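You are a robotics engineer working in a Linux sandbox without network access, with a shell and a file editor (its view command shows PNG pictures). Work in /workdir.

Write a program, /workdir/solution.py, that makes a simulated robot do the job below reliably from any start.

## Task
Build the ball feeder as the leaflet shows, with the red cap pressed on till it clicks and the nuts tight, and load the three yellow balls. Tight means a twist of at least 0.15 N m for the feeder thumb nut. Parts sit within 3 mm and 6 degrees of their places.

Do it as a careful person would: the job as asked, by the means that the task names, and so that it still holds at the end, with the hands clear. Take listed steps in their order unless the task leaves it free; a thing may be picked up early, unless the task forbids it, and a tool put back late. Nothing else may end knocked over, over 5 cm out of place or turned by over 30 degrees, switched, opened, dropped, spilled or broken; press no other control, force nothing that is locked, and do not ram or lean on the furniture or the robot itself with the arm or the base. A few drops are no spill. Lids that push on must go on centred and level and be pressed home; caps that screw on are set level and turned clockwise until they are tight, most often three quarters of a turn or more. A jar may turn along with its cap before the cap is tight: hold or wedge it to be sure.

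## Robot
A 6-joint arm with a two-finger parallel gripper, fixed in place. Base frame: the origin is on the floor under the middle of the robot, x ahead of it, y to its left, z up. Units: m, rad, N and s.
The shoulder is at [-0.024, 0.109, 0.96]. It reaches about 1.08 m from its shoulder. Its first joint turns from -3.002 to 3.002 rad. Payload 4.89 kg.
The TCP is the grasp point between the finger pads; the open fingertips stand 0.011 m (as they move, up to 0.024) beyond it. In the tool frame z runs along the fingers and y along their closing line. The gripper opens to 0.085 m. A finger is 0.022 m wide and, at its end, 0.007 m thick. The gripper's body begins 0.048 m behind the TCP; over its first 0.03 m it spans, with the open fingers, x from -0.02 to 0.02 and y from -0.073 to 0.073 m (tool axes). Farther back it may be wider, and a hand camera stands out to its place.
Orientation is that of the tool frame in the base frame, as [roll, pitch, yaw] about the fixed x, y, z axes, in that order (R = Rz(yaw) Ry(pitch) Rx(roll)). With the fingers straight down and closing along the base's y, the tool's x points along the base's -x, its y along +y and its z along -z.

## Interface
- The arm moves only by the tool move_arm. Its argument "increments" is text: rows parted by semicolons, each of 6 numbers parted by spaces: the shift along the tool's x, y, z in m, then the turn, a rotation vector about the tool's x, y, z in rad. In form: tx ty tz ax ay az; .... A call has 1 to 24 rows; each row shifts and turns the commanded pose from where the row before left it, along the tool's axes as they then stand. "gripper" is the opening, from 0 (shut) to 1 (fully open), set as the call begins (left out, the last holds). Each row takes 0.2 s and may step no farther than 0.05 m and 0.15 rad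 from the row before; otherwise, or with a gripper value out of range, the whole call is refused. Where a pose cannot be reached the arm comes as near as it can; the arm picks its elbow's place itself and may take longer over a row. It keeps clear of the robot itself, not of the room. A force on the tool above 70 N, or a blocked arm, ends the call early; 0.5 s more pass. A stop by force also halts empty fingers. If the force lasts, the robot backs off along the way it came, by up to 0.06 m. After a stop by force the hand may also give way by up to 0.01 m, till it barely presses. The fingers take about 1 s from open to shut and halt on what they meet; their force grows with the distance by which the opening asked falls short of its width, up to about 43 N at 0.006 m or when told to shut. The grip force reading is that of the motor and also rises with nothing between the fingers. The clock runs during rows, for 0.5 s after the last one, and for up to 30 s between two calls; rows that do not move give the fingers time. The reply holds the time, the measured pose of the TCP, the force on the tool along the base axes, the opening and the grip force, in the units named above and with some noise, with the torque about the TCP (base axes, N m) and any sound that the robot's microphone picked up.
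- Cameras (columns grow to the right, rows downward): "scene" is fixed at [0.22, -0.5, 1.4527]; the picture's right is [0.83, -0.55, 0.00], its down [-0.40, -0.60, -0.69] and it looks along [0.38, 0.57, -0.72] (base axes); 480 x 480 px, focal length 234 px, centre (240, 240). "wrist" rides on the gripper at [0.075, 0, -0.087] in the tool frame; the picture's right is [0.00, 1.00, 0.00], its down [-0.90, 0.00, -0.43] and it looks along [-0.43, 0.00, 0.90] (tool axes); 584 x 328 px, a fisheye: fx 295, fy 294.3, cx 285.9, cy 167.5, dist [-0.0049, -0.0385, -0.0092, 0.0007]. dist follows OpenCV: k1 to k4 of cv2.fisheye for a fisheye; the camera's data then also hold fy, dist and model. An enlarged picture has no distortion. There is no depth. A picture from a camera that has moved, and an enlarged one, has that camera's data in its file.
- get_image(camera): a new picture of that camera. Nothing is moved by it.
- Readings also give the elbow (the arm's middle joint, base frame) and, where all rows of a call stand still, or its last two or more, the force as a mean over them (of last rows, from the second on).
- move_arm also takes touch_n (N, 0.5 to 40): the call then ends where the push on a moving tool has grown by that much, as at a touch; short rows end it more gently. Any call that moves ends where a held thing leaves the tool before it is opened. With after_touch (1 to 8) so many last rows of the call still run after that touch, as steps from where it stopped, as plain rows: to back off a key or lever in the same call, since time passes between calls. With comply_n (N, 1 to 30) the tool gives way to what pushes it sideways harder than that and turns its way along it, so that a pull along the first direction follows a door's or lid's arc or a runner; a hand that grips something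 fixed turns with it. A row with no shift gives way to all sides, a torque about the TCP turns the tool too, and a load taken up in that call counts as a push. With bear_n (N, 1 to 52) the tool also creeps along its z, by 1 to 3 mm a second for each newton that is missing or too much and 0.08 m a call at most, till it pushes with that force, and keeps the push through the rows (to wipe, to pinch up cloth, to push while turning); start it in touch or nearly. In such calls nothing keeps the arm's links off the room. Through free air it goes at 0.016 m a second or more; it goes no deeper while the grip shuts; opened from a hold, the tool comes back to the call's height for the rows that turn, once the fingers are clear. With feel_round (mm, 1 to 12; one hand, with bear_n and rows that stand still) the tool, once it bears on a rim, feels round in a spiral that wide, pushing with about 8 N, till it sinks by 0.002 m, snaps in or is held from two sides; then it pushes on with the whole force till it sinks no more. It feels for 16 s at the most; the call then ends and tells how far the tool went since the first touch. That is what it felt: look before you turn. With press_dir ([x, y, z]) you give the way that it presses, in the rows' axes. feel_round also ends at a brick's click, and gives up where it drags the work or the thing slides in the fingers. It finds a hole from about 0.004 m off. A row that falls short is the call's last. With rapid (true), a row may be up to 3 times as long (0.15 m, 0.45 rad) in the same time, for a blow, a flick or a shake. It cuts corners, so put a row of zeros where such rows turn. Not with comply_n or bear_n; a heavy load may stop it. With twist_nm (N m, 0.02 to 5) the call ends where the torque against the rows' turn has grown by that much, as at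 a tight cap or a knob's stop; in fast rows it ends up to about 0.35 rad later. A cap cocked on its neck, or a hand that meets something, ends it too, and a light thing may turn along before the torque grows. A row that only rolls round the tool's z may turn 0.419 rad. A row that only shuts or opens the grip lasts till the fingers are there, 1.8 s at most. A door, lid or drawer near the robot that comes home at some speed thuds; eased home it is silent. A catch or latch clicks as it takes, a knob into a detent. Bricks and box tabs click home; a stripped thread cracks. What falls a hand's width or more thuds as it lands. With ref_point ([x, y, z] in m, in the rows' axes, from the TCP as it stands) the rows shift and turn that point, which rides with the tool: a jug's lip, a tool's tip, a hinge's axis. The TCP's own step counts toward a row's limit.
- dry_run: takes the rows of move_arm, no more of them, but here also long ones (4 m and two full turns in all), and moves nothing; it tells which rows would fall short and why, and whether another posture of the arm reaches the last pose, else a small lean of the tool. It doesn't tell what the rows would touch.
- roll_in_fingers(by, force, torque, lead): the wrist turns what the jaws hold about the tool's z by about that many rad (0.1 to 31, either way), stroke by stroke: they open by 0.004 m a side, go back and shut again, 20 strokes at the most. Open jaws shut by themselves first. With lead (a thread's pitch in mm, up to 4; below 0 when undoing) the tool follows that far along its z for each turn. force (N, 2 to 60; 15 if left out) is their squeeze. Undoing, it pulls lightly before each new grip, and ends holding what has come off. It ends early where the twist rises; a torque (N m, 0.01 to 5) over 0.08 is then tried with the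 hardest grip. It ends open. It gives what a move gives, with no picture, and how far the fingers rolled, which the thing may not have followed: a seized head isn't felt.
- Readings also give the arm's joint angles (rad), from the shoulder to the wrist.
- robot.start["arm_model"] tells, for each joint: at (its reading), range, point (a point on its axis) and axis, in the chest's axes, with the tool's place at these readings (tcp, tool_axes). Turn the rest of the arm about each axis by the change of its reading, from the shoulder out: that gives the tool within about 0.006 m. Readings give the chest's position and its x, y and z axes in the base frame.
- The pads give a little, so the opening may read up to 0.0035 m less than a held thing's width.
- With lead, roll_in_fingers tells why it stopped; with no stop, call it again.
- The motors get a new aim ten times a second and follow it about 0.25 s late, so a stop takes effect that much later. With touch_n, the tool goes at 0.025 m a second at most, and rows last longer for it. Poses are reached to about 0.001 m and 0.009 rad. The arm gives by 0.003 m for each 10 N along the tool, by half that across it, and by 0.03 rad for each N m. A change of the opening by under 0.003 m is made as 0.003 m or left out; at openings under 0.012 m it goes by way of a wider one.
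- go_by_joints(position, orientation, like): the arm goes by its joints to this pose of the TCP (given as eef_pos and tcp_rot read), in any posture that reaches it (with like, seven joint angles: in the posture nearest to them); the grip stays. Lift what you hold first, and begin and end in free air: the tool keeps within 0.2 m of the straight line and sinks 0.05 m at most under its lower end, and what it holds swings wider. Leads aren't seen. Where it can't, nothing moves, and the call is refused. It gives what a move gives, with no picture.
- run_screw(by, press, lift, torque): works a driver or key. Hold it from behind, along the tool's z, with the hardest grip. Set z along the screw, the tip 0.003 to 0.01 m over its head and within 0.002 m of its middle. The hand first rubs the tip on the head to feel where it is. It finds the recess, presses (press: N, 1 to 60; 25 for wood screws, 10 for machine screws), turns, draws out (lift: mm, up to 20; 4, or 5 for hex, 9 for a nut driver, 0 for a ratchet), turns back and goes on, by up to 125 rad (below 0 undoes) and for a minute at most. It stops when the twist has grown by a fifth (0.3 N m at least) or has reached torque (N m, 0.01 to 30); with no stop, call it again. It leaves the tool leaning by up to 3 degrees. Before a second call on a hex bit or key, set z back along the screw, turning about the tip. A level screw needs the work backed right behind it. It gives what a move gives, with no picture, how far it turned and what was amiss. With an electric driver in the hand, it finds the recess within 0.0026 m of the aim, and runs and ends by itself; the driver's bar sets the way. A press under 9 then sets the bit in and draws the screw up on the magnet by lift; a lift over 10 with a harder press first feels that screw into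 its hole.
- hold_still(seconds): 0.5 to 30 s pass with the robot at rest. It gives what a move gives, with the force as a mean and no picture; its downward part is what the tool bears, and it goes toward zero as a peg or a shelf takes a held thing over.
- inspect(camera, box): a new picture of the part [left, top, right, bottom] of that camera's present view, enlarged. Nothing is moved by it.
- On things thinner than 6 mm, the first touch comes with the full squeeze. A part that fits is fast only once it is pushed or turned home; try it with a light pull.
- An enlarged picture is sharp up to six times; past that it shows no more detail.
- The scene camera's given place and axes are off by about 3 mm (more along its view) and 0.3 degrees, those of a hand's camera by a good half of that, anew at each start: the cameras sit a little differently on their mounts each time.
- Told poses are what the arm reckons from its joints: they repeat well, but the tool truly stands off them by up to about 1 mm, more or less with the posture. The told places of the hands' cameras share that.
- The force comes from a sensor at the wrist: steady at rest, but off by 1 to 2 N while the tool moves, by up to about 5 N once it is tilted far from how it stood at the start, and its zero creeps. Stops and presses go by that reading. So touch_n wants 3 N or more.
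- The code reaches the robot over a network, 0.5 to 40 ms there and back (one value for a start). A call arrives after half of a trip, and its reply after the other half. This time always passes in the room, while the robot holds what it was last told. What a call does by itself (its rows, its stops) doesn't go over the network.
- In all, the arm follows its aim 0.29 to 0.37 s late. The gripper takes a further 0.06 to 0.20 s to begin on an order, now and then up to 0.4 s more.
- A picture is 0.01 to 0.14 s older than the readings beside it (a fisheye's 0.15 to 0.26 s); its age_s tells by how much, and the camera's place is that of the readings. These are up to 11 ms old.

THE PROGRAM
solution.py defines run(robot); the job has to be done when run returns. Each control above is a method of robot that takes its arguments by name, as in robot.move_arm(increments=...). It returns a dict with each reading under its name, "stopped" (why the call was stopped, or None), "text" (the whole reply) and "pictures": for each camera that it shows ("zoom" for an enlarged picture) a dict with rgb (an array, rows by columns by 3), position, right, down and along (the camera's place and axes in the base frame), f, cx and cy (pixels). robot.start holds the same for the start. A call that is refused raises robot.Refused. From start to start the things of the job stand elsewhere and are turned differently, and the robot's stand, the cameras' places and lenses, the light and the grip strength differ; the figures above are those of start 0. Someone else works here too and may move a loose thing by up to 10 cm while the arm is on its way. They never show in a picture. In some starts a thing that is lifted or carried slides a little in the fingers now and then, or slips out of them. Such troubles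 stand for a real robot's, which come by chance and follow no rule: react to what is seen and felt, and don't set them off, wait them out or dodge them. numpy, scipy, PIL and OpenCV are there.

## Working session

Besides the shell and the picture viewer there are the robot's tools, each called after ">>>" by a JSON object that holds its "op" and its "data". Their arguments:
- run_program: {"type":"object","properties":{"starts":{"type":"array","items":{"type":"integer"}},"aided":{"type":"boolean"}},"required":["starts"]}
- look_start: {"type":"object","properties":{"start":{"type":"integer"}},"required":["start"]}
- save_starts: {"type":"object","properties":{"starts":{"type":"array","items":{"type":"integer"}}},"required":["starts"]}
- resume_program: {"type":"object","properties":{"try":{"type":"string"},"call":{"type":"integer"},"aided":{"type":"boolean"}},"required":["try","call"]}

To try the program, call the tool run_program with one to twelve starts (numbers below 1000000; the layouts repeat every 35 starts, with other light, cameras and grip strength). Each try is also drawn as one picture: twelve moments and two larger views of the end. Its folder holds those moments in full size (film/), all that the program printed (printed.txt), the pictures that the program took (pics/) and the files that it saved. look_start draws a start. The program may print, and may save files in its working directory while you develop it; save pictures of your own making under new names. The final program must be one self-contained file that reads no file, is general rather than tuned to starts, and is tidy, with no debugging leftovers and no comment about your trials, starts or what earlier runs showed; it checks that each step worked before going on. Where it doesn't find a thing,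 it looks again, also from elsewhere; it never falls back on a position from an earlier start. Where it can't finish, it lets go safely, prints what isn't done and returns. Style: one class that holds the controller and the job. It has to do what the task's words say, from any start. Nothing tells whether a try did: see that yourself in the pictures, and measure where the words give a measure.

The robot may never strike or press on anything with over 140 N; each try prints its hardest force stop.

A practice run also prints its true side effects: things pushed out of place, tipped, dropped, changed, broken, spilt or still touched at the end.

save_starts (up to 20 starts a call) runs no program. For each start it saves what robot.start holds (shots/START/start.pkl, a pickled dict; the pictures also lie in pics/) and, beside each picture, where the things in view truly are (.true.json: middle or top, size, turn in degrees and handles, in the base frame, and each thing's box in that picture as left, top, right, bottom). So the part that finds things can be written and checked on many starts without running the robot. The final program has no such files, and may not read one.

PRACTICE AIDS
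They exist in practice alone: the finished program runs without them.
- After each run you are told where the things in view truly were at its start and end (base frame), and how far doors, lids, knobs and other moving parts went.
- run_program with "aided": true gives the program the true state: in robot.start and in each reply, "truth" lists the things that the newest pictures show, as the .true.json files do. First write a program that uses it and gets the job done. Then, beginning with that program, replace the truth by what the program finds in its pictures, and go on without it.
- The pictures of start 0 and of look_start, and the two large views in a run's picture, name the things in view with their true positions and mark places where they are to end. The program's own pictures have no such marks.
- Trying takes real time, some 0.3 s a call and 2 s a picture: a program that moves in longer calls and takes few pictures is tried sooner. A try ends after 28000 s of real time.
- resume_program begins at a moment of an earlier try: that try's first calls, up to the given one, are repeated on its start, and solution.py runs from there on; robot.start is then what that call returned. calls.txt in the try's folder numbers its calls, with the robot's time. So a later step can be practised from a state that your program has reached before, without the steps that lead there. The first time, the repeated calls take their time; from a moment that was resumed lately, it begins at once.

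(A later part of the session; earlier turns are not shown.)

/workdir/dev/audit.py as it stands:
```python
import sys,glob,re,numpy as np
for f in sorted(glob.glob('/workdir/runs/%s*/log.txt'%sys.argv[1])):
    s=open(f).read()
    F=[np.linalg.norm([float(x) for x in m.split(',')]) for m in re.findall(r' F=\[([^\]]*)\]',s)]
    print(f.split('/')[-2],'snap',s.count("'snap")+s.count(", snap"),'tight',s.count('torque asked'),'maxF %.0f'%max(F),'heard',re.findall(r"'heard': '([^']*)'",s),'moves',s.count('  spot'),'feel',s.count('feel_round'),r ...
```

```bash
cd /workdir && sed -n 1,330p src/e_job.py
```

```text
    # ------------------------------------------------------------------ planning a grip

    def holds(self, part, lying):
        """Poses of the tool on a part, relative to its grip's site, each with the width between the fingers, the
        line that the pads bear on and a cost.

        Leaning fingers may take a round part off centre, and one that lies can also be taken by its two faces.
        """
        site, band, width, _ = GRIPS[part.name]
        site, width = site[2] * MM, width * MM
        line = (np.arange(band[0] + 0.25, band[1], 0.5)[:, None] * MM - site) * UP
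        for lean in np.radians(LEANS):
            attitude = DOWN @ turn(y=lean)
            tip = 0.011 * (UP + attitude[:3, 2])
            corners = tip[2] + 0.011 * np.array([1, -1]) * attitude[2, 0]
            if abs(lean) < math.pi / 2:
                tip[2] -= min(0.0, corners.min())
            else:
                tip[2] -= max(0.0, site + corners.max() - part.height + 1.5 * MM)
            way, span = (UP, 0.021) if lying else (np.array([np.sign(attitude[0, 2]), 0, 0]), 0.009)
            for off in np.arange(0, span, 0.002) if 0.5 < abs(lean) < 2.6 and not part.folds else (0.0,):
                yield placed(attitude, tip - off * way) @ shift(z=-self.fingertip(width)), width, line, 10 * off
        if lying and not part.folds and part.height < 0.07:
            for roll in (math.pi / 2, -math.pi / 2):
                across = shift(z=part.height / 2 - site) @ turn(y=math.pi / 2) @ turn(z=roll)
                yield across @ shift(z=0.006 - self.fingertip(part.height)), part.height, apply(across, ACROSS), 0.3

    def grips(self, thing):
        """Ways to take the thing from above: each with the thing's pose, spun if it is round, and the tool's on it."""
        part, pose = thing.part, thing.pose
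        site, _, _, headings = GRIPS[part.name]
        if part.name == 'ball':
            pose = shift(*self.middle(thing) - part.centre)
        elif not part.folds and 0.02 < tilt_of(pose) < 3.12:
            pose = pose @ turn(z=math.atan2(pose[2, 1], pose[2, 0]))
        ends = [pose] + [self.upended(part, pose)] * part.reversible
        holds = list(self.holds(part, abs(pose[2, 2]) < 0.7))
        for end in (end for end in ends if end[2, 2] > -0.3 or not part.reversible):
            for heading, (hold, width, line, cost) in itertools.product(np.radians(headings), holds):
                spin, frame = turn(z=heading), shift(*np.array(site) * MM)
                spun, frame = (end, frame @ spin) if part.folds else (end @ spin, frame)
                if (spun @ frame @ hold)[2, 2] < -0.55:
                    yield Record(pose=spun, tool=frame @ hold, width=width, line=apply(frame, line), cost=cost,
                                 give=0.0045)

    def pinches(self, thing):
        """Rough grips from any side, in which a small thing turns until it sits between the fingers."""
        middle, body = self.middle(thing), apply(thing.pose, thing.part.skin)
        line = apply(inverse(thing.pose), middle + ACROSS)
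        for heading, lean in itertools.product(np.radians(ANY), np.radians(LEANS[:13])):
            tool = placed(turn(z=heading) @ DOWN @ turn(y=lean), middle)
            width = np.ptp(body @ tool[:3, 1])
            if width < 0.07:
                tool = inverse(thing.pose) @ tool @ shift(z=0.008 - self.fingertip(width))
                yield Record(pose=thing.pose, tool=tool, width=width, line=line, cost=10 * width, give=width - 0.01)

    def firmness(self, grip, tool):
        """How well the pads bear on the part with the tool at this pose, from 0 to 1."""
        x, _, z = apply(inverse(tool) @ grip.pose, grip.line).T
        return min(1.0, ((abs(x) < 0.0105) & (z < self.fingertip(grip.width))).sum() / min(len(x), 20))

    def strain(self, tool, width, play, points, stretch=False):
        """What it costs to come down to this pose of the tool and leave it; infinite if it can't be done.

        A hand that may not lean is allowed the arm's full stretch.
        """
        way = [tool, tool @ shift(z=-0.03), self.raised(tool @ shift(z=-0.03), 0.06)]
        high = self.raised(tool, max(0.0, self.bench + 0.24 - tool[2, 3]))
        gap = min(self.gap(tool, width, points, play=play), 0.03)
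        if gap < 1.5 * MM or not (self.reachable(self.raised(tool, 0.014)) if stretch else
                                  all(self.reachable(pose, EASY_REACH) for pose in way + [high])):
            return math.inf
        gap = min(gap, *(self.gap(pose, width + play, points) for pose in way[1:]))
        if gap < 1.5 * MM:
            return math.inf
        return 3 * max(0.0, 1 - gap / 0.008) ** 2 + 0.3 * (1 - gap / 0.03) + 0.05 * abs(self.wrist(tool)[1])

    def takes(self, thing, grips, snug=False):
        """Those of the grips that can be made on the thing where it lies, the easiest first.

        If snug, the fingers may also open less and come down off centre, to get into a tight place.
        """
        middle = self.middle(thing)
        points = self.obstacles(without=thing, near=middle)
        own = apply(thing.pose, thing.part.cloud)
        floor = apply(thing.pose, thing.part.skin)[:, 2].min() - thing.part.pitch / 2
        if floor > self.bench + 0.05:
            floor = points[(norm(points[:, :2] - middle[:2], axis=1) < 0.008) & (points[:, 2] < middle[2]), 2].max(initial=floor)
        heading = self.coordinates(self.tool)[5]
        styles = [(0.0, JAW_PLAY, 0.0)] + [(aside * MM, 0.0055, 1 + abs(aside) / 10) for aside in (0, 3, -3, 6, -6)] * snug
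        found = []
        for grip, (aside, play, cost) in itertools.product(grips, styles):
            take = grip.pose @ grip.tool @ shift(x=aside)
            slant = tilt_of(take @ DOWN)
            if cost and slant > 0.65:
                continue
            soles = apply(take, np.array([(x * high[0], side * y, high[2]) for low, high in self.hand(grip.width, play)[:3]
                                          for x in (-1, -0.5, 0, 0.5, 1) for y in (low[1], high[1]) for side in (1, -1)]))
            lift = max(0.0, (np.maximum(self.ground(soles), floor) + 1.5 * MM - soles[:, 2]).max())
            take = self.raised(take, lift)
            firmness = self.firmness(grip, take)
            if (firmness < 0.45 or self.lowest(take, grip.width + play) < self.bench + MM
                    or self.gap(take, grip.width + play, own) < 0.5 * MM):
                continue
            cost += (grip.cost + self.strain(take, grip.width, play, points) + 2 * slant ** 2 + slant + 20 * lift
                     + 3 * (1 - firmness) + 0.03 * abs(self.coordinates(take)[5] - heading))
            if cost < math.inf:
                found.append(Record(**dict(vars(grip), tool=inverse(grip.pose) @ take, play=play, cost=cost, firm=firmness > 0.75)))
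        return sorted(found, key=lambda grip: grip.cost)

    def plan(self, thing, grips, targets, steepest=1.0):
        """The best of the grips to take the thing to one of the target poses, or None."""
        points = self.obstacles(without=thing, near=targets[0][:3, 3])
        targets = np.array(targets)
        floors = [apply(target, thing.part.cloud)[:, 2].min() + MM / 2 for target in targets]
        askew = abs(np.sin(2 * np.arccos(np.clip(targets[:, 2, 2], -1, 1))))
        best, strains = Record(cost=math.inf), {}
        for grip in grips:
            puts = targets @ grip.tool
            slants = np.arccos(np.clip(-puts[:, 2, 2], -1, 1))
            costs = grip.cost + 2 * slants ** 2 + askew / 2
            for k in np.flatnonzero((costs < best.cost) & (slants <= steepest)):
                key = tuple(puts[k].round(3).ravel())
                if key not in strains:
                    clear = self.lowest(puts[k], grip.width + JAW_PLAY) > floors[k]
                    strains[key] = self.strain(puts[k], grip.width, JAW_PLAY, points, steepest < 0.1) if clear else math.inf
                if costs[k] + strains[key] < best.cost:
                    swing = abs(self.coordinates(puts[k])[5] - self.coordinates(grip.pose @ grip.tool)[5])
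                    best = min(best, Record(cost=costs[k] + strains[key] + 0.03 * swing, grip=grip, target=targets[k]),
                               key=lambda option: option.cost)
        return best if best.cost < math.inf else None

    # ------------------------------------------------------------------ taking and letting go

    def confirm(self, thing):
        """Trims the thing's pose in a picture from close by; raises if it doesn't show there.

        Where that has happened before and the thing was plainly found again, the close view is merely a poor one.
        """
        view, seen = self.picture_of(thing), Record(part=thing.part, pose=thing.pose)
        self.fit([seen], [view], [0.002, 0.002, 2e-5, 1e-3, 1e-3, 0.03], behind=self.built)
        if self.likeness(view, seen, self.built) > thing.part.proof and norm(self.middle(seen) - self.middle(thing)) < 0.004:
            thing.pose = seen.pose
        elif not self.doubted(thing) or thing.likeness < thing.part.proof + 0.6:
            self.doubts.append((thing.part.name, self.middle(thing)))
            raise RuntimeError(f'the {thing.part.name} does not show where it was')

    def take(self, thing, grip):
        """Grips the thing and lifts it."""
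        name, jaws = thing.part.name, grip.width + grip.play
        thing.pose = grip.pose
        depth = self.fingertip(grip.width) - apply(inverse(grip.tool), thing.part.cloud)[:, 2].min()
        back = shift(z=-depth - 0.015)
        self.travel(thing.pose @ grip.tool @ back, jaws, wary=0.05)
        self.confirm(thing)
        grip.pose, goal = thing.pose, thing.pose @ grip.tool
        if norm((goal @ back - self.order)[:3, 3]) > MM:
            self.move(goal @ back)
        self.align(goal @ back, self.fingertip(grip.width) * UP, 0.8 * MM)
        self.move(goal @ shift(z=-0.014), *self.between(goal @ shift(z=-0.014), goal, 0.0025), stride=0.005, touch_n=4)
        if (inverse(self.tool) @ goal)[2, 3] > 0.003:
            if self.firmness(grip, self.tool @ shift(z=-MM)) < 0.45:
                self.note_bump()
                self.move(goal @ back, stride=0.01)
                raise RuntimeError(f'a finger met something beside the {name}')
            self.move(self.order @ shift(z=-MM))
        self.set_jaws(grip.width - BALL_SQUEEZE if name == 'ball' else 0)
        if not -grip.give < self.opening - grip.width < 0.003:
            if self.opening > grip.width:
                self.note_bump()
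            self.set_jaws(jaws)
            self.move(goal @ back, stride=0.01)
            raise RuntimeError(f'the fingers did not close on the {name}')
        self.loose = [t for t in self.loose if t is not thing]
        self.held = Record(part=thing.part, pose=inverse(self.tool) @ thing.pose, width=grip.width,
                           origin=thing.pose, taken=self.order)
        self.bumps = self.bumps[:0]
        self.visited.append(self.middle(thing)[:2])
        self.move(self.raised(self.order, 0.025), stride=0.006)
        self.rise()
        self.look_in_hand()

    def look_in_hand(self, wary=False):
        """Finds how the part sits in the fingers now; tells whether it could be made out.

        One picture tells little of distance, so the part is first taken to be where it was, then to have
        slid up or down, and only then to have swung as well.
        """
        view = self.picture_of(self.held_thing())
        start, view.held = view.held, None
        if start.part.name == 'ball':
            return self.painted(view, start) > 0.4 or self.lose()
        axes = turn(z=math.atan2(-self.tool[0, 1], self.tool[1, 1]))
        pads = self.tool @ shift(z=self.fingertip(self.held.width) - 0.008)
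        slides = np.arange(-0.003, apply(start.pose, start.part.cloud)[:, 2].max() - pads[2, 3] + 0.008, 0.003)
        swings = [side * angle for angle in (0.04, 0.12, 0.2, 0.3, 0.42, 0.55, 0.7, 0.9) for side in (1, -1)]
        tight, loose = [1e-4, 7e-4, 2.5e-4, 0.003, 0.003, 0.03], [0.002, 7e-4, 0.002, 0.005, 0.1, 0.03]
        best = Record(score=-1)
        for doubt, slack, changes in ((0.0, loose if wary else tight, [(0, 0)]), (0.1, tight, itertools.product(slides, [0])),
                                      (0.25, loose, itertools.product(slides[1::2], swings))):
            for slide, swing in changes:
                trial = Record(part=start.part, pose=self.raised(pads @ turn(y=swing) @ inverse(pads) @ start.pose, -slide))
                share = self.fit([trial], [view], slack, axes=axes)
                shown = [self.in_frame(view, apply(t.pose, t.part.cloud)).mean() for t in (start, trial)]
                trial.likeness = self.likeness(view, trial) - max(0.0, shown[0] - shown[1])
                trial.score = trial.likeness + share / 2 - doubt - abs(swing) / 2
                best = max(best, trial, key=lambda option: option.score)
            if best.score > 2.4:
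                break
        if best.likeness > start.part.proof:
            self.held.pose = inverse(self.tool) @ best.pose
        return best.likeness > start.part.proof

    def let_go(self):
        """Opens the fingers a little and draws them back from the part, and up clear of the feeder."""
        held, self.held = self.held, None
        depth = self.fingertip(held.width) - apply(held.pose, held.part.cloud)[:, 2].min()
        self.set_jaws(held.width + JAW_PLAY)
        back = self.order @ shift(z=-depth - 0.015)
        self.move(back, self.raised(back, max(0.0, self.bench + 0.15 - self.lowest(back, self.opening))), stride=0.015, settle=2)

    def lower(self, goal, beyond, feel=True, force=7):
        """Takes the held part straight down to the goal, and beyond it till it bears, feeling round where it catches.

        Tells how far it stays above the goal.
        """
        left, spirals = math.inf, 2 * feel
        home = 0.0015 if self.held.part.size > 0.11 else 0.003      # a plate that hangs on one rod is nearly down
        for _ in range(8):
            heights = [self.order[2, 3] - goal[2, 3]]
            while heights[-1] > -beyond or len(heights) < 2:
                heights.append(heights[-1] - (0.005 if 0.009 < heights[-1] < heights[0] - 0.02 else 0.0016))
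            self.move(*[self.raised(goal, height) for height in heights[1:]], touch_n=force)
            before, left, force = left, self.tool[2, 3] - goal[2, 3], 8 if feel else force
            if left < home or before - left < 0.001 and not spirals:
                break
            if before - left < 0.001:
                self.send([np.zeros(6)] * 2, bear_n=6, feel_round=3, press_dir=(-self.tool[2, :3]).round(4).tolist())
                self.order, spirals = self.tool, spirals - 1
                goal = placed(goal, np.r_[self.tool[:2, 3], goal[2, 3]])
        return left

    def set_down(self, pose, back=False):
        """Puts the held part down on the bench, at this pose or on whatever is under it.

        Unless it goes back to where it came from, it is let go only once it is felt to bear.
        """
        self.travel(self.raised(pose, 0.05) @ inverse(self.held.pose))
        before = self.held.pose
        self.look_in_hand()
        goal = pose @ inverse(self.held.pose)
        if not self.reachable(goal):
            goal = pose @ inverse(before)
        self.move(self.raised(goal, 0.03), stride=0.005, touch_n=4)
        self.align(self.raised(goal, 0.03), self.held.pose[:3, 3], 0.8 * MM)
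        if self.lower(goal, 0.004 if back else 0.012, back, 4) < -0.011 and not back:
            raise RuntimeError('there is nothing under the part')
        thing = self.held_thing()
        self.let_go()
        thing.score, thing.view = 3.0, None
        self.loose.append(thing)
        return thing

    # ------------------------------------------------------------------ parts that lie awkwardly

    def free_spot(self, near):
        """A point on the bench with plain, empty wood all round it."""
        sure = [t for t in self.loose if t.score > 2.9 and t.part.colour in VIVID]
        known = np.array([self.middle(t)[:2] for t in self.built[:1] + sure] + self.visited + [near[:2]])
        spread = cv2.convexHull(np.float32(known))
        options = []
        for place in self.visited[5:6] + [near, known.mean(0)]:
            view = self.scan(place, 0.55)
            scale = self.coarse_scale(view)
            light, foreign = self.coarse(view.light, scale), self.coarse(view.foreign, scale)
            rough = ndimage.maximum_filter(ndimage.gaussian_gradient_magnitude(light, 1.5) * 25 + foreign, 41,
                                           mode='constant', cval=9)
            points = self.obstacles()
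            for row, column in np.argwhere(rough[::8, ::8] < 1) * 8:
                spot = self.on_plane(view, np.array([column, row]) / scale, self.bench)
                if cv2.pointPolygonTest(spread, tuple(spot[:2]), True) > -0.02:
                    room = (norm(points[:, :2] - spot[:2], axis=1) - 0.6 * (points[:, 2] - self.bench)).min()
                    far = max(0.0, abs(norm((spot - self.shoulder)[:2]) - 0.6) - 0.1)
                    options.append((rough[row, column] + 12 * max(0.0, 0.09 - room) + 5 * far, tuple(spot)))
            if min(options, default=[9])[0] < 0.6:
                break
        if not options:
            raise RuntimeError('there is no free place on the bench')
        return np.array(min(options)[1])

    def plan_move(self, thing, spot):
        """A plan that stands the thing up at the spot, or else lays it on its side or its head there, or None.

        A squat part may be let go at a slant, from which it drops into the stance by itself. A part that is
        laid down gets a new heading, and not away from the arm, which could not reach round it to stand it up.
        """
        part, grips = thing.part, self.takes(thing, self.grips(thing), snug=True)
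        slants = (0.0, 0.35, -0.35) if part.height < 2 * part.radius and not part.folds else (0.0,)
        for tilts in [(0.0,)] if part.folds else [(0.0,), (math.pi / 2, -math.pi / 2), (math.pi,)]:
            targets = [placed(turn(z=a) @ turn(y=tilt + slant), spot) @ shift(*-part.centre)
                       for slant in slants for tilt in tilts for a in np.radians(ANY)]
            targets = [pose for pose in targets if abs(pose[2, 2]) > 0.7 or (
                pose[:2, 2] @ (spot - self.shoulder)[:2] < 0.1 and pose[:3, 2] @ thing.pose[:3, 2] < 0.6)]
            plan = self.plan(thing, grips, [self.grounded(part, pose) for pose in targets])
            if plan:
                return plan
        targets = [self.grounded(part, placed(turn(z=a) @ thing.pose, spot)) for a in np.radians(ANY)]
        grips = self.takes(thing, self.pinches(thing), snug=True)
        return self.plan(thing, [grip for grip in grips if grip.firm], targets) or self.plan(thing, grips, targets)

    def grounded(self, part, pose):
        """The part's pose, raised or lowered till it touches the bench."""
        return self.raised(pose, self.bench - apply(pose, part.skin)[:, 2].min())

    def blocker(self, thing, spot):
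        """The loose part that keeps the fingers from moving the thing to the spot, or None."""
        loose, self.loose = self.loose, [t for t in self.loose if t.part.name not in GRIPS]
        plan = self.plan_move(thing, spot)
        self.loose = loose
        if plan:
            take, width = plan.grip.pose @ plan.grip.tool, plan.grip.width + plan.grip.play
            return min((t for t in loose if t is not thing and t.part.name in GRIPS), default=None,
                       key=lambda t: self.gap(take, width, apply(t.pose, t.part.cloud)))

    def make_ready(self, thing):
        """Makes a thing easier to take: moves it, or what hems it in, to a free spot. Tells where it is then."""
        name, place = thing.part.name, self.middle(thing)
        spot = self.free_spot(place)
        for depth in range(3):
```

```bash
cd /workdir && sed -n 330,530p src/e_job.py
```

```text
        for depth in range(3):
            thing = self.find(thing.part.name, self.middle(thing))
            plan = self.plan_move(thing, spot)
            if plan:
                self.take(thing, plan.grip)
                moved = self.set_down(plan.target)
                return place if depth else self.middle(moved)
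            thing = self.blocker(thing, spot)
            if not thing:
                break
        self.doubts.append((name, place))
        raise RuntimeError(f'the fingers can not get at the {name}')

    # ------------------------------------------------------------------ the steps of the leaflet

    def seat(self, step):
        """The pose in which the step's part belongs, centred on what carries it."""
        base = self.built[0].pose
        seat = base @ step.seat
        if step.on != 'base':
            carrier = next(t for t in self.built if t.part.name == step.on)
            yaw = math.remainder(turn_of(inverse(base) @ carrier.pose)[2], math.pi / 2) if carrier.part.folds else 0
            top = apply(carrier.pose, carrier.part.height * UP)
            seat = placed(seat @ turn(z=yaw), np.r_[top[:2], seat[2, 3]])
        return seat

    def check_base(self, *extras):
        """Follows the base, with any extras on it, in a picture from where the hand is; raises if it isn't about there."""
        view, best = self.picture_of(*self.built), Record(share=0.4, group=None)
        for slack, twist, reaches in ((0.002, 0.02, (12, 7, 4, 2.5, 2)), (0.01, 0.05, (24, 16, 11, 7, 4, 2.5, 2))):
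            group = [Record(part=t.part, pose=t.pose) for t in (*self.built, *extras)]
            share = self.fit(group, [view], [slack, slack, 0.0002, 1e-4, 1e-4, twist], reaches)
            if share > best.share + 0.05:
                best = Record(share=share, group=group)
        if not best.group:
            self.base_lost = True
            raise RuntimeError('the base is no longer where it was')
        self.built = best.group[:len(self.built)]

    def fetch(self, step):
        """Takes the step's part in a grip that can put it on its seat; returns its turn about the seat's axis."""
        part = self.parts[step.name]
        spins = [turn(z=a) for a in np.arange(0, math.tau - 0.01, math.tau / (part.folds or 24))]
        place = None
        for _ in range(5):
            thing = self.find(step.name, place)
            seat = self.raised(self.seat(step), step.drop)
            plan = self.plan(thing, self.takes(thing, self.grips(thing)), [seat @ spin for spin in spins], step.steepest)
            if plan:
                self.take(thing, plan.grip)
                return inverse(seat) @ plan.target
            place = self.make_ready(thing)
        raise RuntimeError(f'the {step.name} can not be taken the right way')

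    def insert(self, step, spin):
        """Brings the held part down onto its seat."""
        above = max(step.lead_in + 0.012, self.bench + 0.15 - self.seat(step)[2, 3])
        for attempt in range(4):
            self.travel(self.raised(self.seat(step) @ spin, above) @ inverse(self.held.pose))
            self.delivered = step.name != 'nut'
            if not self.look_in_hand(wary=attempt % 2):
                raise RuntimeError(f'the {step.name} has turned in the fingers')
            self.check_base()
            goal = self.seat(step) @ spin @ inverse(self.held.pose)
            if not self.reachable(goal) or step.name == 'nut' and tilt_of(goal @ DOWN) > 0.05:
                raise RuntimeError(f'the {step.name} has turned in the fingers')
            start = self.raised(goal, step.lead_in + 0.004)
            if self.move(self.raised(goal, above), start, stride=0.005, touch_n=5):
                self.align(start, self.held.pose[:3, 3])
                if step.name == 'nut':
                    if self.lower(self.raised(goal, NUT_RUN), 0.005, force=4) < 0.003 and self.screw(goal):
                        return
                elif -0.004 < self.lower(self.raised(goal, step.drop), 0.005 * (not step.drop)) < 0.003:
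                    return
            self.move(placed(self.order, np.r_[self.order[:2, 3], goal[2, 3] + above]), stride=0.008)
        self.base_lost = True
        raise RuntimeError(f'the {step.name} does not go onto its seat')

    def screw(self, goal):
        """Runs the held nut down its thread; tells whether it came tight on its seat, else takes it off again."""
        held, self.held = self.held, None
        rolled, run = 0.0, NUT_RUN / MM * math.tau
        for _ in range(8):
            if self.tool[2, 3] < goal[2, 3] - MM:
                self.move(self.raised(self.order, 0.003), settle=2)
            turns = (self.tool[2, 3] - goal[2, 3]) / MM + 1.5
            torque = NUT_TORQUE if rolled < 1.3 * run else 0.8 * NUT_TORQUE       # weak fingers slip on a tight nut
            self.note(self.robot.roll_in_fingers(by=min(31.0, turns * math.tau), lead=1.0, torque=torque, force=15))
            self.order, rolled = self.tool, rolled + abs(self.reply.get('fingers rolled', 0))
            if 'torque asked' in (self.reply['stopped'] or ''):
                if rolled > 0.85 * run or self.tool[2, 3] < goal[2, 3] + 0.0033:
                    self.held = held
                    return True
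                break
        for _ in range(3):
            if self.opening > held.width + 0.003:
                self.note(self.robot.roll_in_fingers(by=-min(31.0, rolled + 6), lead=-1.0, force=15))
        self.order = self.tool
        self.set_jaws(0)
        self.held = held
        return False

    def seated(self, step):
        """Looks whether the step's part sits on its seat; returns it as it sits, or None."""
        thing = Record(part=self.parts[step.name], pose=self.seat(step))
        slack = [0.002, 0.002, 0.0002, 0.005, 0.005, 0.04]
        for slant in (0.0, 0.0) if step.name == 'ball' else (None, 0.3, 0.7):
            if slant is not None:
                self.aim(self.middle(thing), 0.25, slant, 0.5, thing, inward=0.22 * bool(slant))
            trial = Record(part=thing.part, pose=thing.pose)
            view = self.picture_of(trial)
            share = self.fit([trial], [view], slack, behind=self.built)
            if step.name == 'ball':
                below = Record(part=thing.part, pose=self.raised(thing.pose, -thing.part.height))
                shows = self.painted(view, trial, self.built) > 0.65 and (
                    self.built[-1].part.name != 'ball' or share > self.fit([below], [view], slack, behind=self.built[:-1]))
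            else:
                shows = share > 0.3 and self.likeness(view, trial, self.built) > thing.part.proof + 0.1
            if shows and norm(self.middle(trial) - self.middle(thing)) < 0.004:
                return trial

    def press_home(self, step):
        """Presses on the seated cap with the shut fingertips until it clicks."""
        top = apply(self.seat(step), self.parts[step.name].height * UP)
        goal = self.pose_at(np.r_[top + self.fingertip(0) * UP, 0, 0, self.coordinates(self.tool)[5]])
        self.travel(self.raised(goal, 0.03), 0.0)
        self.move(self.raised(goal, 0.003), stride=0.01)
        home = False
        for depth in np.arange(0.009, 0.024, 0.003):
            self.move(self.raised(goal, -depth), stride=0.002, settle=2)
            home = 'snap' in self.sounds or 'click' in self.sounds
            if home or self.reply['force'][2] > 36:
                home = home or self.tool[2, 3] < goal[2, 3] + MM
                break
        self.move(self.raised(goal, 0.04), stride=0.008, settle=2, gripper=0.4)
        if not home:
            raise RuntimeError('the cap does not click')

    def fit_part(self, step):
        """Does one step of the leaflet."""
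        if not (self.delivered and self.seated(step)):
            self.sounds, self.delivered = '', False
            self.insert(step, self.fetch(step))
            self.delivered = True
            self.let_go()
        if step.name == 'cap':
            self.press_home(step)
        thing = self.seated(step)
        if not thing:
            self.aim(self.middle(self.built[0]), 0.4)
            self.check_base(Record(part=self.parts[step.name], pose=self.seat(step)))
            raise RuntimeError(f'the {step.name} is not to be seen on its seat')
        self.built.append(thing)
        self.delivered = False

    def recover(self):
        """After a mishap: gets clear, puts back what the hand still holds and finds the base again if need be."""
        self.rise()
        if self.held:
            pose, self.delivered = self.held.origin, False
            if tilt_of(inverse(self.held.taken) @ pose @ inverse(self.held.pose)) > 0.2:
                pose = self.grounded(self.held.part, self.held.taken @ self.held.pose)
            self.set_down(pose, back=True)
        if self.base_lost:
            self.find_base()
            self.base_lost = False

    def build(self):
        """Works through the steps, and tries each again after a mishap."""
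        mishaps = 0
        while len(self.built) <= len(STEPS):
            try:
                if mishaps:
                    self.recover()
                self.fit_part(STEPS[len(self.built) - 1])
                mishaps = 0
            except (RuntimeError, self.robot.Refused) as mishap:
                mishaps += 1
                if mishaps > 7:
                    raise
                print(f'Trying again: {mishap}.')

    def run(self):
        try:
            self.move(self.raised(self.order, max(0.0, self.bench + 0.35 - self.tool[2, 3])))
            self.find_base()
            for y in (-0.28, 0.0, 0.28):
                self.scan(self.middle(self.built[0]) + [0.02, y, 0], 0.6)
            self.build()
            print('The feeder is built and loaded.')
        except (RuntimeError, self.robot.Refused) as mishap:
            left = ', '.join(step.name for step in STEPS[max(0, len(self.built) - 1):])
            print(f'Giving up: {mishap}. Not fitted: {left}.')
            self.base_lost = False
            with contextlib.suppress(RuntimeError, self.robot.Refused):
                self.recover()


def run(robot):
    FeederJob(robot).run()
```

```bash
cd /workdir && cat src/a_head.py; cat dev/ed.py; cat build.sh; cat dev/debug.py
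```

```text
"""Builds the ball feeder as its leaflet shows and loads it with the three yellow balls.

Every part has a solid model. Parts are spotted by colour and outline in the hand camera's
pictures and located by fitting the model's edges. Poses are 4 x 4 matrices in the base frame.
"""
import collections
import contextlib
import itertools
import math
from types import SimpleNamespace as Record

import cv2
import numpy as np
from scipy import ndimage
from scipy.spatial.distance import cdist
from scipy.spatial.transform import Rotation

MM = 0.001
UP = np.array([0.0, 0.0, 1.0])
DOWN = np.diag([-1.0, 1.0, -1.0, 1.0])      # the tool's orientation with the fingers straight down
BENCH_HEIGHT = 0.74     # nominal; measured on the feeder's base
BOARD = 0.008           # thickness of the boards that hold the parts
EASY_REACH = 0.803      # from the shoulder to the wrist, with the elbow well bent
FULL_REACH = 0.8155     # with the elbow all but straight


def shift(x=0.0, y=0.0, z=0.0):
    pose = np.eye(4)
    pose[:3, 3] = x, y, z
    return pose


def turn(x=0.0, y=0.0, z=0.0):
    """The pose that turns by this rotation vector."""
    pose = np.eye(4)
    pose[:3, :3] = cv2.Rodrigues(np.array([x, y, z], float))[0]
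    return pose


def turn_of(pose):
    return Rotation.from_matrix(pose[:3, :3]).as_rotvec()


def placed(pose, point):
    """The same orientation at another point."""
    pose = pose.copy()
    pose[:3, 3] = point
    return pose


def apply(pose, points):
    return points @ pose[:3, :3].T + pose[:3, 3]


def unit(vectors):
    return vectors / np.maximum(np.linalg.norm(vectors, axis=-1, keepdims=True), 1e-12)


def ramp(values, low, high):
    return np.clip((values - low) / (high - low), 0, 1)


def tilt_of(pose):
    return math.acos(min(1.0, max(-1.0, pose[2, 2])))


inverse = np.linalg.inv
norm = np.linalg.norm


def prism(outline, *levels, role='solid', sideways=False):
    """A convex piece in mm: the hull of circles (x, y, r), widened at each level (z, by).

    Its role is 'solid', 'hole', 'paint' or, if it is brass, 'inlay'.
    A sideways piece has its outline in y, z and runs along x.
    """
    return Record(outline=np.array(outline, float) * MM, levels=np.array(levels, float) * MM,
                  role=role, axes=[2, 0, 1] if sideways else [0, 1, 2])


def lathe(*levels, at=(0, 0), role='solid'):
    return prism([(*at, 0)], *levels, role=role)


def bore(radius, low, high, at=(0, 0)):
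    return lathe((low, radius), (high, radius), at=at, role='hole')


def box(x, y):
    return [(x, y, 0), (-x, y, 0), (-x, -y, 0), (x, -y, 0)]


RODS = [(37.0, 64.09), (-74.0, 0.0), (37.0, -64.09)]
DECK = [prism([(0, 0, 68)] + [(*rod, 10) for rod in RODS], (0, 0), (5, 0))]
DECK_HOLES = [bore(3.4, 0, 5, rod) for rod in RODS]
MOTOR_BODY = [(s * a, t * b, 0) for s in (1, -1) for t in (1, -1) for a, b in ((17.5, 13.9), (13.9, 17.5))]
CHUTE_WALL = [(31, 0, 0), (31, 32, 0), (-13, 25.5, 0), (-31, 15, 0), (-31, 0, 0)]
CHUTE_FLOOR = [(31, 0, 0), (31, 16, 0), (-31, 3, 0), (-31, 0, 0)]
LABEL = [(x, y, 0) for x in (-87.9, -31.95) for y in (-70.5, -61.4)]

# name: colour, number of turns about z that look alike (0: round), whether both ends are alike, pieces
SHAPES = {
    'base': ('grey', 1, False, [
        prism(box(94.05, 87.43), (0, 0.7), (12, 0)), prism(LABEL, (12, 0), role='paint'),
        prism(box(21.2, 21.2), (12, 0), (17, 0)), prism(box(18.2, 18.2), (12, 0), (17, 0), role='hole'),
        *[lathe((12, 3), (20.5, 3), (22, 1.9), at=(x, -36)) for x in (-32, 32)],
        *[lathe((12, 2.95), (136.5, 2.95), (138, 2), at=rod) for rod in RODS]]),
    'chute': ('blue', 1, False, [
        prism(CHUTE_FLOOR, (-21.7, 0), (21.7, 0), sideways=True),
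        *[prism(CHUTE_WALL, (x, 0), (x + 3.05, 0), sideways=True) for x in (-24.75, 21.7)],
        *[lathe((0, 7.5), (6, 7.5), at=(x, 17)) for x in (-32, 32)],
        *[bore(3.4, 0, 6, (x, 17)) for x in (-32, 32)]]),
    'motor': ('neutral', 4, False, [
        prism(MOTOR_BODY, (0, 0), (8, 0), (32, 0), (40, 0)), lathe((40, 16), (56, 16), (57, 15)),
        prism(box(2.8, 2.8), (57, 1.2), (98, 1.2), (100, 0)), lathe((100, 2.6), (106.5, 2.4))]),
    'long spacer': ('black', 0, True, [lathe((0, 7.5), (62, 7.5)), bore(3.4, 0, 62)]),
    'lower deck': ('grey', 1, False, [
        *DECK, *DECK_HOLES, bore(22.5, 0, 5, (0, -40)), lathe((5, 12), (19, 12)), bore(6.3, 0, 19)]),
    'pocket disc': ('orange', 4, False, [
        lathe((0, 65), (8, 65)), *[bore(22, 0, 8, at) for at in ((40, 0), (0, 40), (-40, 0), (0, -40))],
        lathe((8, 12), (18, 12)), prism(box(4.15, 4.15), (0, 0), (18, 0), role='hole')]),
    'cap': ('red', 0, False, [lathe((0, 8.5), (8, 8.5), (11.5, 8.5), (13, 7)), bore(2.8, 0, 7)]),
    'short spacer': ('blue', 0, True, [lathe((0, 7.5), (42, 7.5)), bore(3.4, 0, 42)]),
    'top deck': ('grey', 1, False, [
        *DECK, *DECK_HOLES, bore(10.4, 0, 5), lathe((5, 28), (17, 28), at=(40, 0)),
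        lathe((5, 24.7), (17, 26), at=(40, 0), role='hole'), bore(21.4, 0, 5, (40, 0))]),
    'nut': ('black and brass', 0, False, [
        lathe((0, 8), (4, 8)), lathe((4, 11.5), (15.3, 11.5), (16, 10.9)), bore(3.4, 0, 16),
        lathe((16, 4.9), role='inlay'), lathe((0, 4.9), role='inlay')]),
    'tube': ('clear', 0, True, [lathe((0, 24.2), (80, 24.2)), bore(21.2, 0, 80)]),
    'collar': ('orange', 0, False, [
        lathe((0, 27.5), (10, 27.5), (26, 29.5)), bore(24.6, 0, 8),
        lathe((8, 21.4), (10, 21.4), (26, 27.9), role='hole')]),
    'ball': ('yellow', 0, True, [
        lathe(*[(20 - 20 * math.cos(a), 20 * math.sin(a)) for a in np.linspace(0, math.pi, 13)])]),
    'ball ring': ('black and brass', 0, True, [lathe((0, 11), (3, 11)), bore(7.5, 0, 3)]),
}

VIVID = ('blue', 'red', 'orange', 'yellow')
JAW_PLAY = 0.010        # by how much the open fingers clear a part
BALL_SQUEEZE = 0.0025   # the balls are hollow and crack in a full grip
NUT_RUN = 0.006         # how far above its seat a nut meets the thread
NUT_TORQUE = 0.25
LEANS = [0] + [s * a for a in (8, 16, 24, 35, 45, 55, 90, 125, 135, 145) for s in (1, -1)] + [180]
ANY = range(0, 360, 15)
ACROSS = np.arange(-6.75, 7, 0.5)[:, None] * MM * UP    # a line across the face of a small part
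# name: where the fingertips go (mm, part frame), the heights between which the pads can bear, the width there,
# and the headings of the jaws (degrees; 0 closes along y)
GRIPS = {
    'chute': ((0, 20, 14), (0, 30), 49.5, (90, 270)),
    'motor': ((0, 0, 62), (57, 98), 8, (0, 90, 180, 270)),
    'long spacer': ((0, 0, 51), (0, 62), 15, ANY),
    'lower deck': ((0, 0, 7), (5, 19), 24, ANY),
    'pocket disc': ((0, 0, 9.8), (10, 18), 24, ANY),
    'cap': ((0, 0, 2), (2, 11.5), 17, ANY),
    'short spacer': ((0, 0, 25), (0, 42), 15, ANY),
    'top deck': ((40, 0, 7), (7, 17), 56, (60, 75, 90, 105, 120, 240, 255, 270, 285, 300)),
    'nut': ((0, 0, 4), (4, 15.3), 23.5, ANY),
    'tube': ((0, 0, 52), (0, 80), 48.4, ANY),
    'collar': ((0, 0, 10), (18, 26), 59, ANY),
    'ball': ((0, 0, 15), (17, 22), 40, ANY),
}


def step(name, x, y, z, lead_in, on='base', drop=0, steepest=1.0):
    """A part's seat (mm, in the frame of the base), how far above it the part first engages, the part
    that centres it, how far above the seat the fingers have to let go, and how far the hand may lean."""
    return Record(name=name, seat=shift(x * MM, y * MM, z * MM), lead_in=lead_in * MM, on=on, drop=drop * MM,
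                  steepest=steepest)


STEPS = [
    step('chute', 0, -53, 12, 10),
    step('motor', 0, 0, 12, 5),
    *[step('long spacer', *rod, 12, 126, drop=7) for rod in RODS],
    step('lower deck', 0, 0, 74, 64),
    step('pocket disc', 0, 0, 93, 26, on='motor'),
    step('cap', 0, 0, 111.5, 7, on='motor'),
    *[step('short spacer', *rod, 79, 59) for rod in RODS],
    step('top deck', 0, 0, 121, 17),
    *[step('nut', *rod, 126, 12, steepest=0.02) for rod in RODS],
    step('tube', 40, 0, 126, 12),
    step('collar', 40, 0, 196.3, 10, on='tube'),
    *[step('ball', 40, 0, z, 225 - z, on='tube', drop=212 - z) for z in (79, 119, 159)],
]


def sub(f, *pairs):
    p = '/workdir/src/' + f if '/' not in f else f
    s = open(p).read()
    for a, b in zip(pairs[::2], pairs[1::2]):
        assert s.count(a) == 1, (s.count(a), a)
        s = s.replace(a, b)
    open(p, 'w').write(s)
def method(f, name, new):
    import re
    p = '/workdir/src/' + f if '/' not in f else f; s = open(p).read()
    m = re.search(r'^(    @staticmethod\n)?    def %s\(.*?(?=^    (def |@|# --)|^def |\Z)' % name, s, re.S | re.M); assert m, name
    tail = '\n' if m.group(0).endswith('\n\n') and new else ''
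    if m.group(0).endswith('\n\n\n') and new: tail = '\n\n'
    open(p, 'w').write(s[:m.start()] + new + tail + s[m.end():])
#!/bin/bash
cd /workdir
cat src/a_head.py src/b_arm.py src/c_vision.py src/d_world.py src/e_job.py > dev/clean.py
if [ "$1" = dev ]; then cat dev/clean.py dev/debug.py | sed "s|^OPT = eval.*|OPT = $(cat dev/opt.py)|" > solution.py; else cp dev/clean.py solution.py; fi
python -m py_compile solution.py && wc -l solution.py


# ---- development only
import os, sys, time, pickle, traceback
np.set_printoptions(precision=2, suppress=True, linewidth=200)
OPT = eval(open('/workdir/dev/opt.py').read())
_log = open('log.txt', 'w')
def L(*a): print(*a, file=_log, flush=True)
def P(T): return '%s %s' % (T[:3, 3] * 1000, np.degrees(turn_of(T)))
STD = ('t', 'eef_pos', 'tcp_rot', 'force', 'mean force', 'ft_torque', 'opening', 'gripper_force', 'joint angles', 'elbow', 'chest position', 'chest axes', 'stopped', 'text', "joints allow a turn about the tool's z of", 'pictures', 'truth')
class Spy:
    def __init__(s, r): s._r = r; s.start = r.start; s.Refused = r.Refused; s.n = 0; s.truth = None
    def __getattr__(s, name):
        f = getattr(s._r, name)
        def g(**k):
            rep = f(**k); s.n += 1
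            if 'truth' in rep and rep['truth']: s.truth = rep['truth']
            if 'eef_pos' in rep:
                o = {a: round(b, 2) if isinstance(b, float) else b for a, b in k.items() if a != 'increments'}
                extra = str({a: b for a, b in rep.items() if a not in STD and not a.startswith('stop')} or '')
                L('   #%d t%.0f %s %s n=%d p=%s F=%s M=%s w=%.1f g=%.0f %s %s' % (s.n, rep['t'], name[:4], o or '', k.get('increments', '').count(';') + 1, np.array(rep['eef_pos']) * 1000, rep['force'], rep['ft_torque'], rep['opening'] * 1000, rep['gripper_force'], (rep['stopped'] or '')[:(40 if 'touch_n' in k else 300)], extra))
            return rep
        return g
def overlay(J, v, things, behind=(), text=True):
    im = v.rgb.copy()
    for t in things:
        m = J.match_edges(v, [t], 2, [o for o in list(behind) if o is not t])
        if m is None: continue
        for (u, w), ok in zip(J.project(v, m.points), m.weight * (abs(m.offset) < 1.3)):
            cv2.circle(im, (int(u * 16), int(w * 16)), 11, (0, 255, 0) if ok > .5 else (255, 0, 255), -1, cv2.LINE_AA, 4)
        if text and hasattr(t, 'score'):
            u, w = J.project(v, J.middle(t)); cv2.putText(im, '%s %.2f' % (t.part.name[:6], t.score), (int(u) - 40, int(w) - 14), 0, .4, (255, 255, 255), 1, cv2.LINE_AA)
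    return im
def save(J, v, tag, im):
    im = cv2.resize(im, (584, 584))
    cv2.putText(im, '%d %s' % (v.n, tag), (5, 18), 0, .6, (255, 255, 0), 2, cv2.LINE_AA); cv2.imwrite('d%03d_%s.jpg' % (v.n, tag.replace(' ', '_')), im[..., ::-1])
def wrap(name):
    def deco(fn):
        old = getattr(FeederJob, name)
        setattr(FeederJob, name, lambda self, *a, **k: fn(self, old, *a, **k))
    return deco
def plain(x):
    if isinstance(x, Record): return {k: (v.name if k == 'part' else plain(v)) for k, v in vars(x).items() if k not in ('view', 'rivals', 'mask')}
    if isinstance(x, list): return [plain(v) for v in x]
    return x
def rich(J, x):
    if isinstance(x, dict): return Record(**{k: (J.parts[v] if k == 'part' else rich(J, v)) for k, v in x.items()}, view=None)
    if isinstance(x, list): return [rich(J, v) for v in x]
    return x
KEYS = ('mount', 'bench', 'wood', 'built', 'loose', 'clutter', 'held', 'eye', 'order', 'visited', 'boards')
def state(J): return {k: plain(getattr(J, k)) for k in KEYS}
@wrap('view_of')
def _(J, old, pic, shrink=1.0):
    v = old(J, pic, shrink); v.rgb = J.coarse(pic['rgb'], shrink); v.n = J.robot.n; J.lastview = v
    pickle.dump({**state(J), 'tool': J.tool, 'opening': J.opening, 'shrink': shrink, 'pic': {k: b for k, b in pic.items() if k != 'rgb'}, 'png': cv2.imencode('.png', pic['rgb'])[1]}, open('v%03d.pkl' % v.n, 'wb'))
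    return v
@wrap('fit')
def _(J, old, things, views, *a, **k):
    before = things[0].pose; r = old(J, things, views, *a, **k); who = sys._getframe(2).f_code.co_name
    if who in ('confirm', 'check_base', 'measure_base', 'seated'):
        L('  fit', who, things[0].part.name, 'view', views[-1].n, 'share %.2f' % r, 'like %.2f' % J.likeness(views[-1], things[0], k.get('behind', ())) if len(things) == 1 else '', 'moved', (things[0].pose - before)[:3, 3] * 1000, np.degrees(turn_of(things[0].pose @ inverse(before))), ('mount ' + P(J.mount)) if k.get('calibrate') else '')
        save(J, views[-1], who + ' ' + things[0].part.name, overlay(J, views[-1], things, list(things) + list(k.get('behind', ())), False))
    return r
@wrap('scan')
def _(J, old, *a, **k):
    t0 = time.process_time(); v = old(J, *a, **k); T = [t for t in J.loose if t.view is v]
    L('  scan', v.n, '%.1fs' % (time.process_time() - t0), ', '.join('%s %.2f' % (t.part.name, t.score) for t in T)); im = overlay(J, v, T)
    for c, (u, w) in zip(J.clutter, J.project(v, np.c_[J.clutter[:, :2], np.full(len(J.clutter), J.bench)])):
        if abs(u) < 900 and abs(w) < 900: cv2.circle(im, (int(u), int(w)), 2, (255, 0, 0) if c[2] > .1 else (0, 255, 255), -1)
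    save(J, v, 'scan', im); return v
@wrap('triangulate')
def _(J, old, t, vs):
    a, b = vs; t0 = time.process_time(); r = old(J, t, vs); L('  tri', t.part.name, r, 'view', b.n, 'mid', J.middle(t) * 1000, 'foot %.1f' % (1000 * (apply(t.pose, t.part.skin)[:, 2].min() - J.bench)), 'tilt %.1f' % math.degrees(tilt_of(t.pose)), 'like %.2f' % t.likeness, 'views %d %d' % (a.n, b.n), '%.1fs' % (time.process_time() - t0))
    save(J, b, 'tri ' + t.part.name, overlay(J, b, [t], text=False)); return r
@wrap('look_in_hand')
def _(J, old, *a, **k):
    b = J.held.pose; t0 = time.process_time(); r = old(J, *a, **k); t = J.held_thing(); v = J.lastview; c = t.part.centre
    L('  inhand', t.part.name, 'view', v.n, 'like %.2f' % J.likeness(v, t), 'moved', (apply(J.held.pose, c) - apply(b, c)) * 1000, np.degrees(turn_of(J.held.pose @ inverse(b))), r, '%.1fs' % (time.process_time() - t0))
    save(J, v, 'hand ' + t.part.name, overlay(J, v, [t], text=False)); return r
@wrap('align')
def _(J, old, goal, point, *a):
    n = J.robot.n; old(J, goal, point, *a); L('  align', J.robot.n - n, 'calls, miss', (apply(goal, point) - apply(J.tool, point)) * 1000, turn_of(goal @ inverse(J.tool)) * 1000)
@wrap('takes')
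def _(J, old, t, *a, **k):
    t0 = time.process_time(); r = old(J, t, *a, **k); L('  takes', t.part.name, k, len(r), '%.1fs' % (time.process_time() - t0)); return r
@wrap('plan')
def _(J, old, t, *a, **k):
    t0 = time.process_time(); r = old(J, t, *a, **k)
    if r: L('  plan', t.part.name, '%.1fs' % (time.process_time() - t0), 'cost %.2f width %.0f play %.0f firm %.2f low %.1f take %s put %s to tilt %.0f' % (r.cost, r.grip.width * 1000, r.grip.play * 1000, J.firmness(r.grip, r.grip.pose @ r.grip.tool), 1000 * (J.lowest(r.grip.pose @ r.grip.tool, r.grip.width) - J.bench), np.degrees(J.coordinates(r.grip.pose @ r.grip.tool)[3:]), np.degrees(J.coordinates(r.target @ r.grip.tool)[3:]), np.degrees(tilt_of(r.target))))
    return r
@wrap('fit_part')
def _(J, old, step):
    k = len(J.built) - 1
    if k >= OPT.get('stop', 99): raise KeyboardInterrupt
    L('STEP', k, step.name, 'after call', J.robot.n, 'wall %.0f' % (time.time() - T0)); pickle.dump(state(J), open('state_%d.pkl' % J.robot.n, 'wb'))
    try: return old(J, step)
    except RuntimeError as e: L('MISHAP', e); raise
@wrap('free_spot')
def _(J, old, *a):
    r = old(J, *a); L('  spot', r * 1000); v = J.lastview; im = v.rgb.copy(); cv2.circle(im, tuple(int(c) for c in J.project(v, r)), 20, (0, 255, 0), 2); save(J, v, 'spot', im); return r
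@wrap('lower')
def _(J, old, *a, **k):
    r = old(J, *a, **k); L('  lower left %.1f' % (r * 1000)); return r
@wrap('recover')
def _(J, old):
    try: return old(J)
    except RuntimeError as e: L('MISHAP in recover', e); raise
T0 = time.time()
def run(robot):
    spy = Spy(robot)
    if OPT.get('resume'):
        here = robot.start; spy.start = pickle.load(open('/workdir/shots/%s/start.pkl' % OPT['resume'].split('start')[-1].split('/')[0], 'rb'))
    J = FeederJob(spy)
    if OPT.get('resume'): J.note(here if 'eef_pos' in here else robot.hold_still(seconds=0.5))
    try:
        if OPT.get('resume'):
            for k, v in pickle.load(open(OPT['resume'], 'rb')).items():
                if k in KEYS: setattr(J, k, rich(J, v))
            J.robot.n = OPT.get('call') or int(OPT['resume'].split('_')[-1][:-4])
            if norm((J.order - J.tool)[:3, 3]) > .004: J.order = J.tool
            if OPT.get('script'): exec(open(OPT['script']).read(), {**globals(), 'J': J, 'robot': J.robot})
            else: J.build()
        else: J.run()
    except KeyboardInterrupt: pickle.dump(state(J), open('state_%d.pkl' % J.robot.n, 'wb'))
    except Exception: L(traceback.format_exc()); print(traceback.format_exc()[-700:])
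    L('END calls', J.robot.n, 'wall %.0f' % (time.time() - T0))
```

```bash
cd /workdir && ls; python3 dev/audit.py 032; grep -n -B6 -A10 "MISHAP the fingers did not close on the ball\|MISHAP the ball slipped" */032*/*/log.txt tries/032*/*/log.txt 2>/dev/null | cut -c1-260 | head -80
```

```text
__pycache__
build.sh
dev
pics
runs
shots
solution.py
src
src_021
src_022
src_022b
src_023
src_024
src_026
src_028
start0
032_start155 snap 1 tight 3 maxF 19 heard ['snap', 'thud', 'thud'] moves 0 feel 1 ['END calls 579 wall 2614'] []
032_start160 snap 1 tight 3 maxF 15 heard ['snap', 'thud', 'thud'] moves 0 feel 4 ['END calls 607 wall 2722'] ['MISHAP the fingers did not close on the ball']
032_start161 snap 1 tight 3 maxF 17 heard ['snap', 'thud', 'thud'] moves 0 feel 4 ['END calls 579 wall 2591'] []
032_start163 snap 1 tight 3 maxF 15 heard ['snap', 'thud'] moves 0 feel 1 ['END calls 576 wall 2512'] []
032_start165 snap 1 tight 3 maxF 13 heard ['snap', 'thud'] moves 0 feel 2 ['END calls 585 wall 2499'] []
032_start166 snap 1 tight 3 maxF 14 heard ['snap', 'thud', 'thud'] moves 1 feel 4 ['END calls 680 wall 3158'] ['MISHAP the lower deck has turned in the fingers', 'MISHAP the fingers did not close on the ball']
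032_start167 snap 1 tight 3 maxF 19 heard ['snap', 'thud'] moves 3 feel 6 ['END calls 715 wall 2965'] []
032_start168 snap 1 tight 3 maxF 19 heard ['snap', 'thud', 'thud'] moves 2 feel 5 ['END calls 672 wall 2877'] []
```

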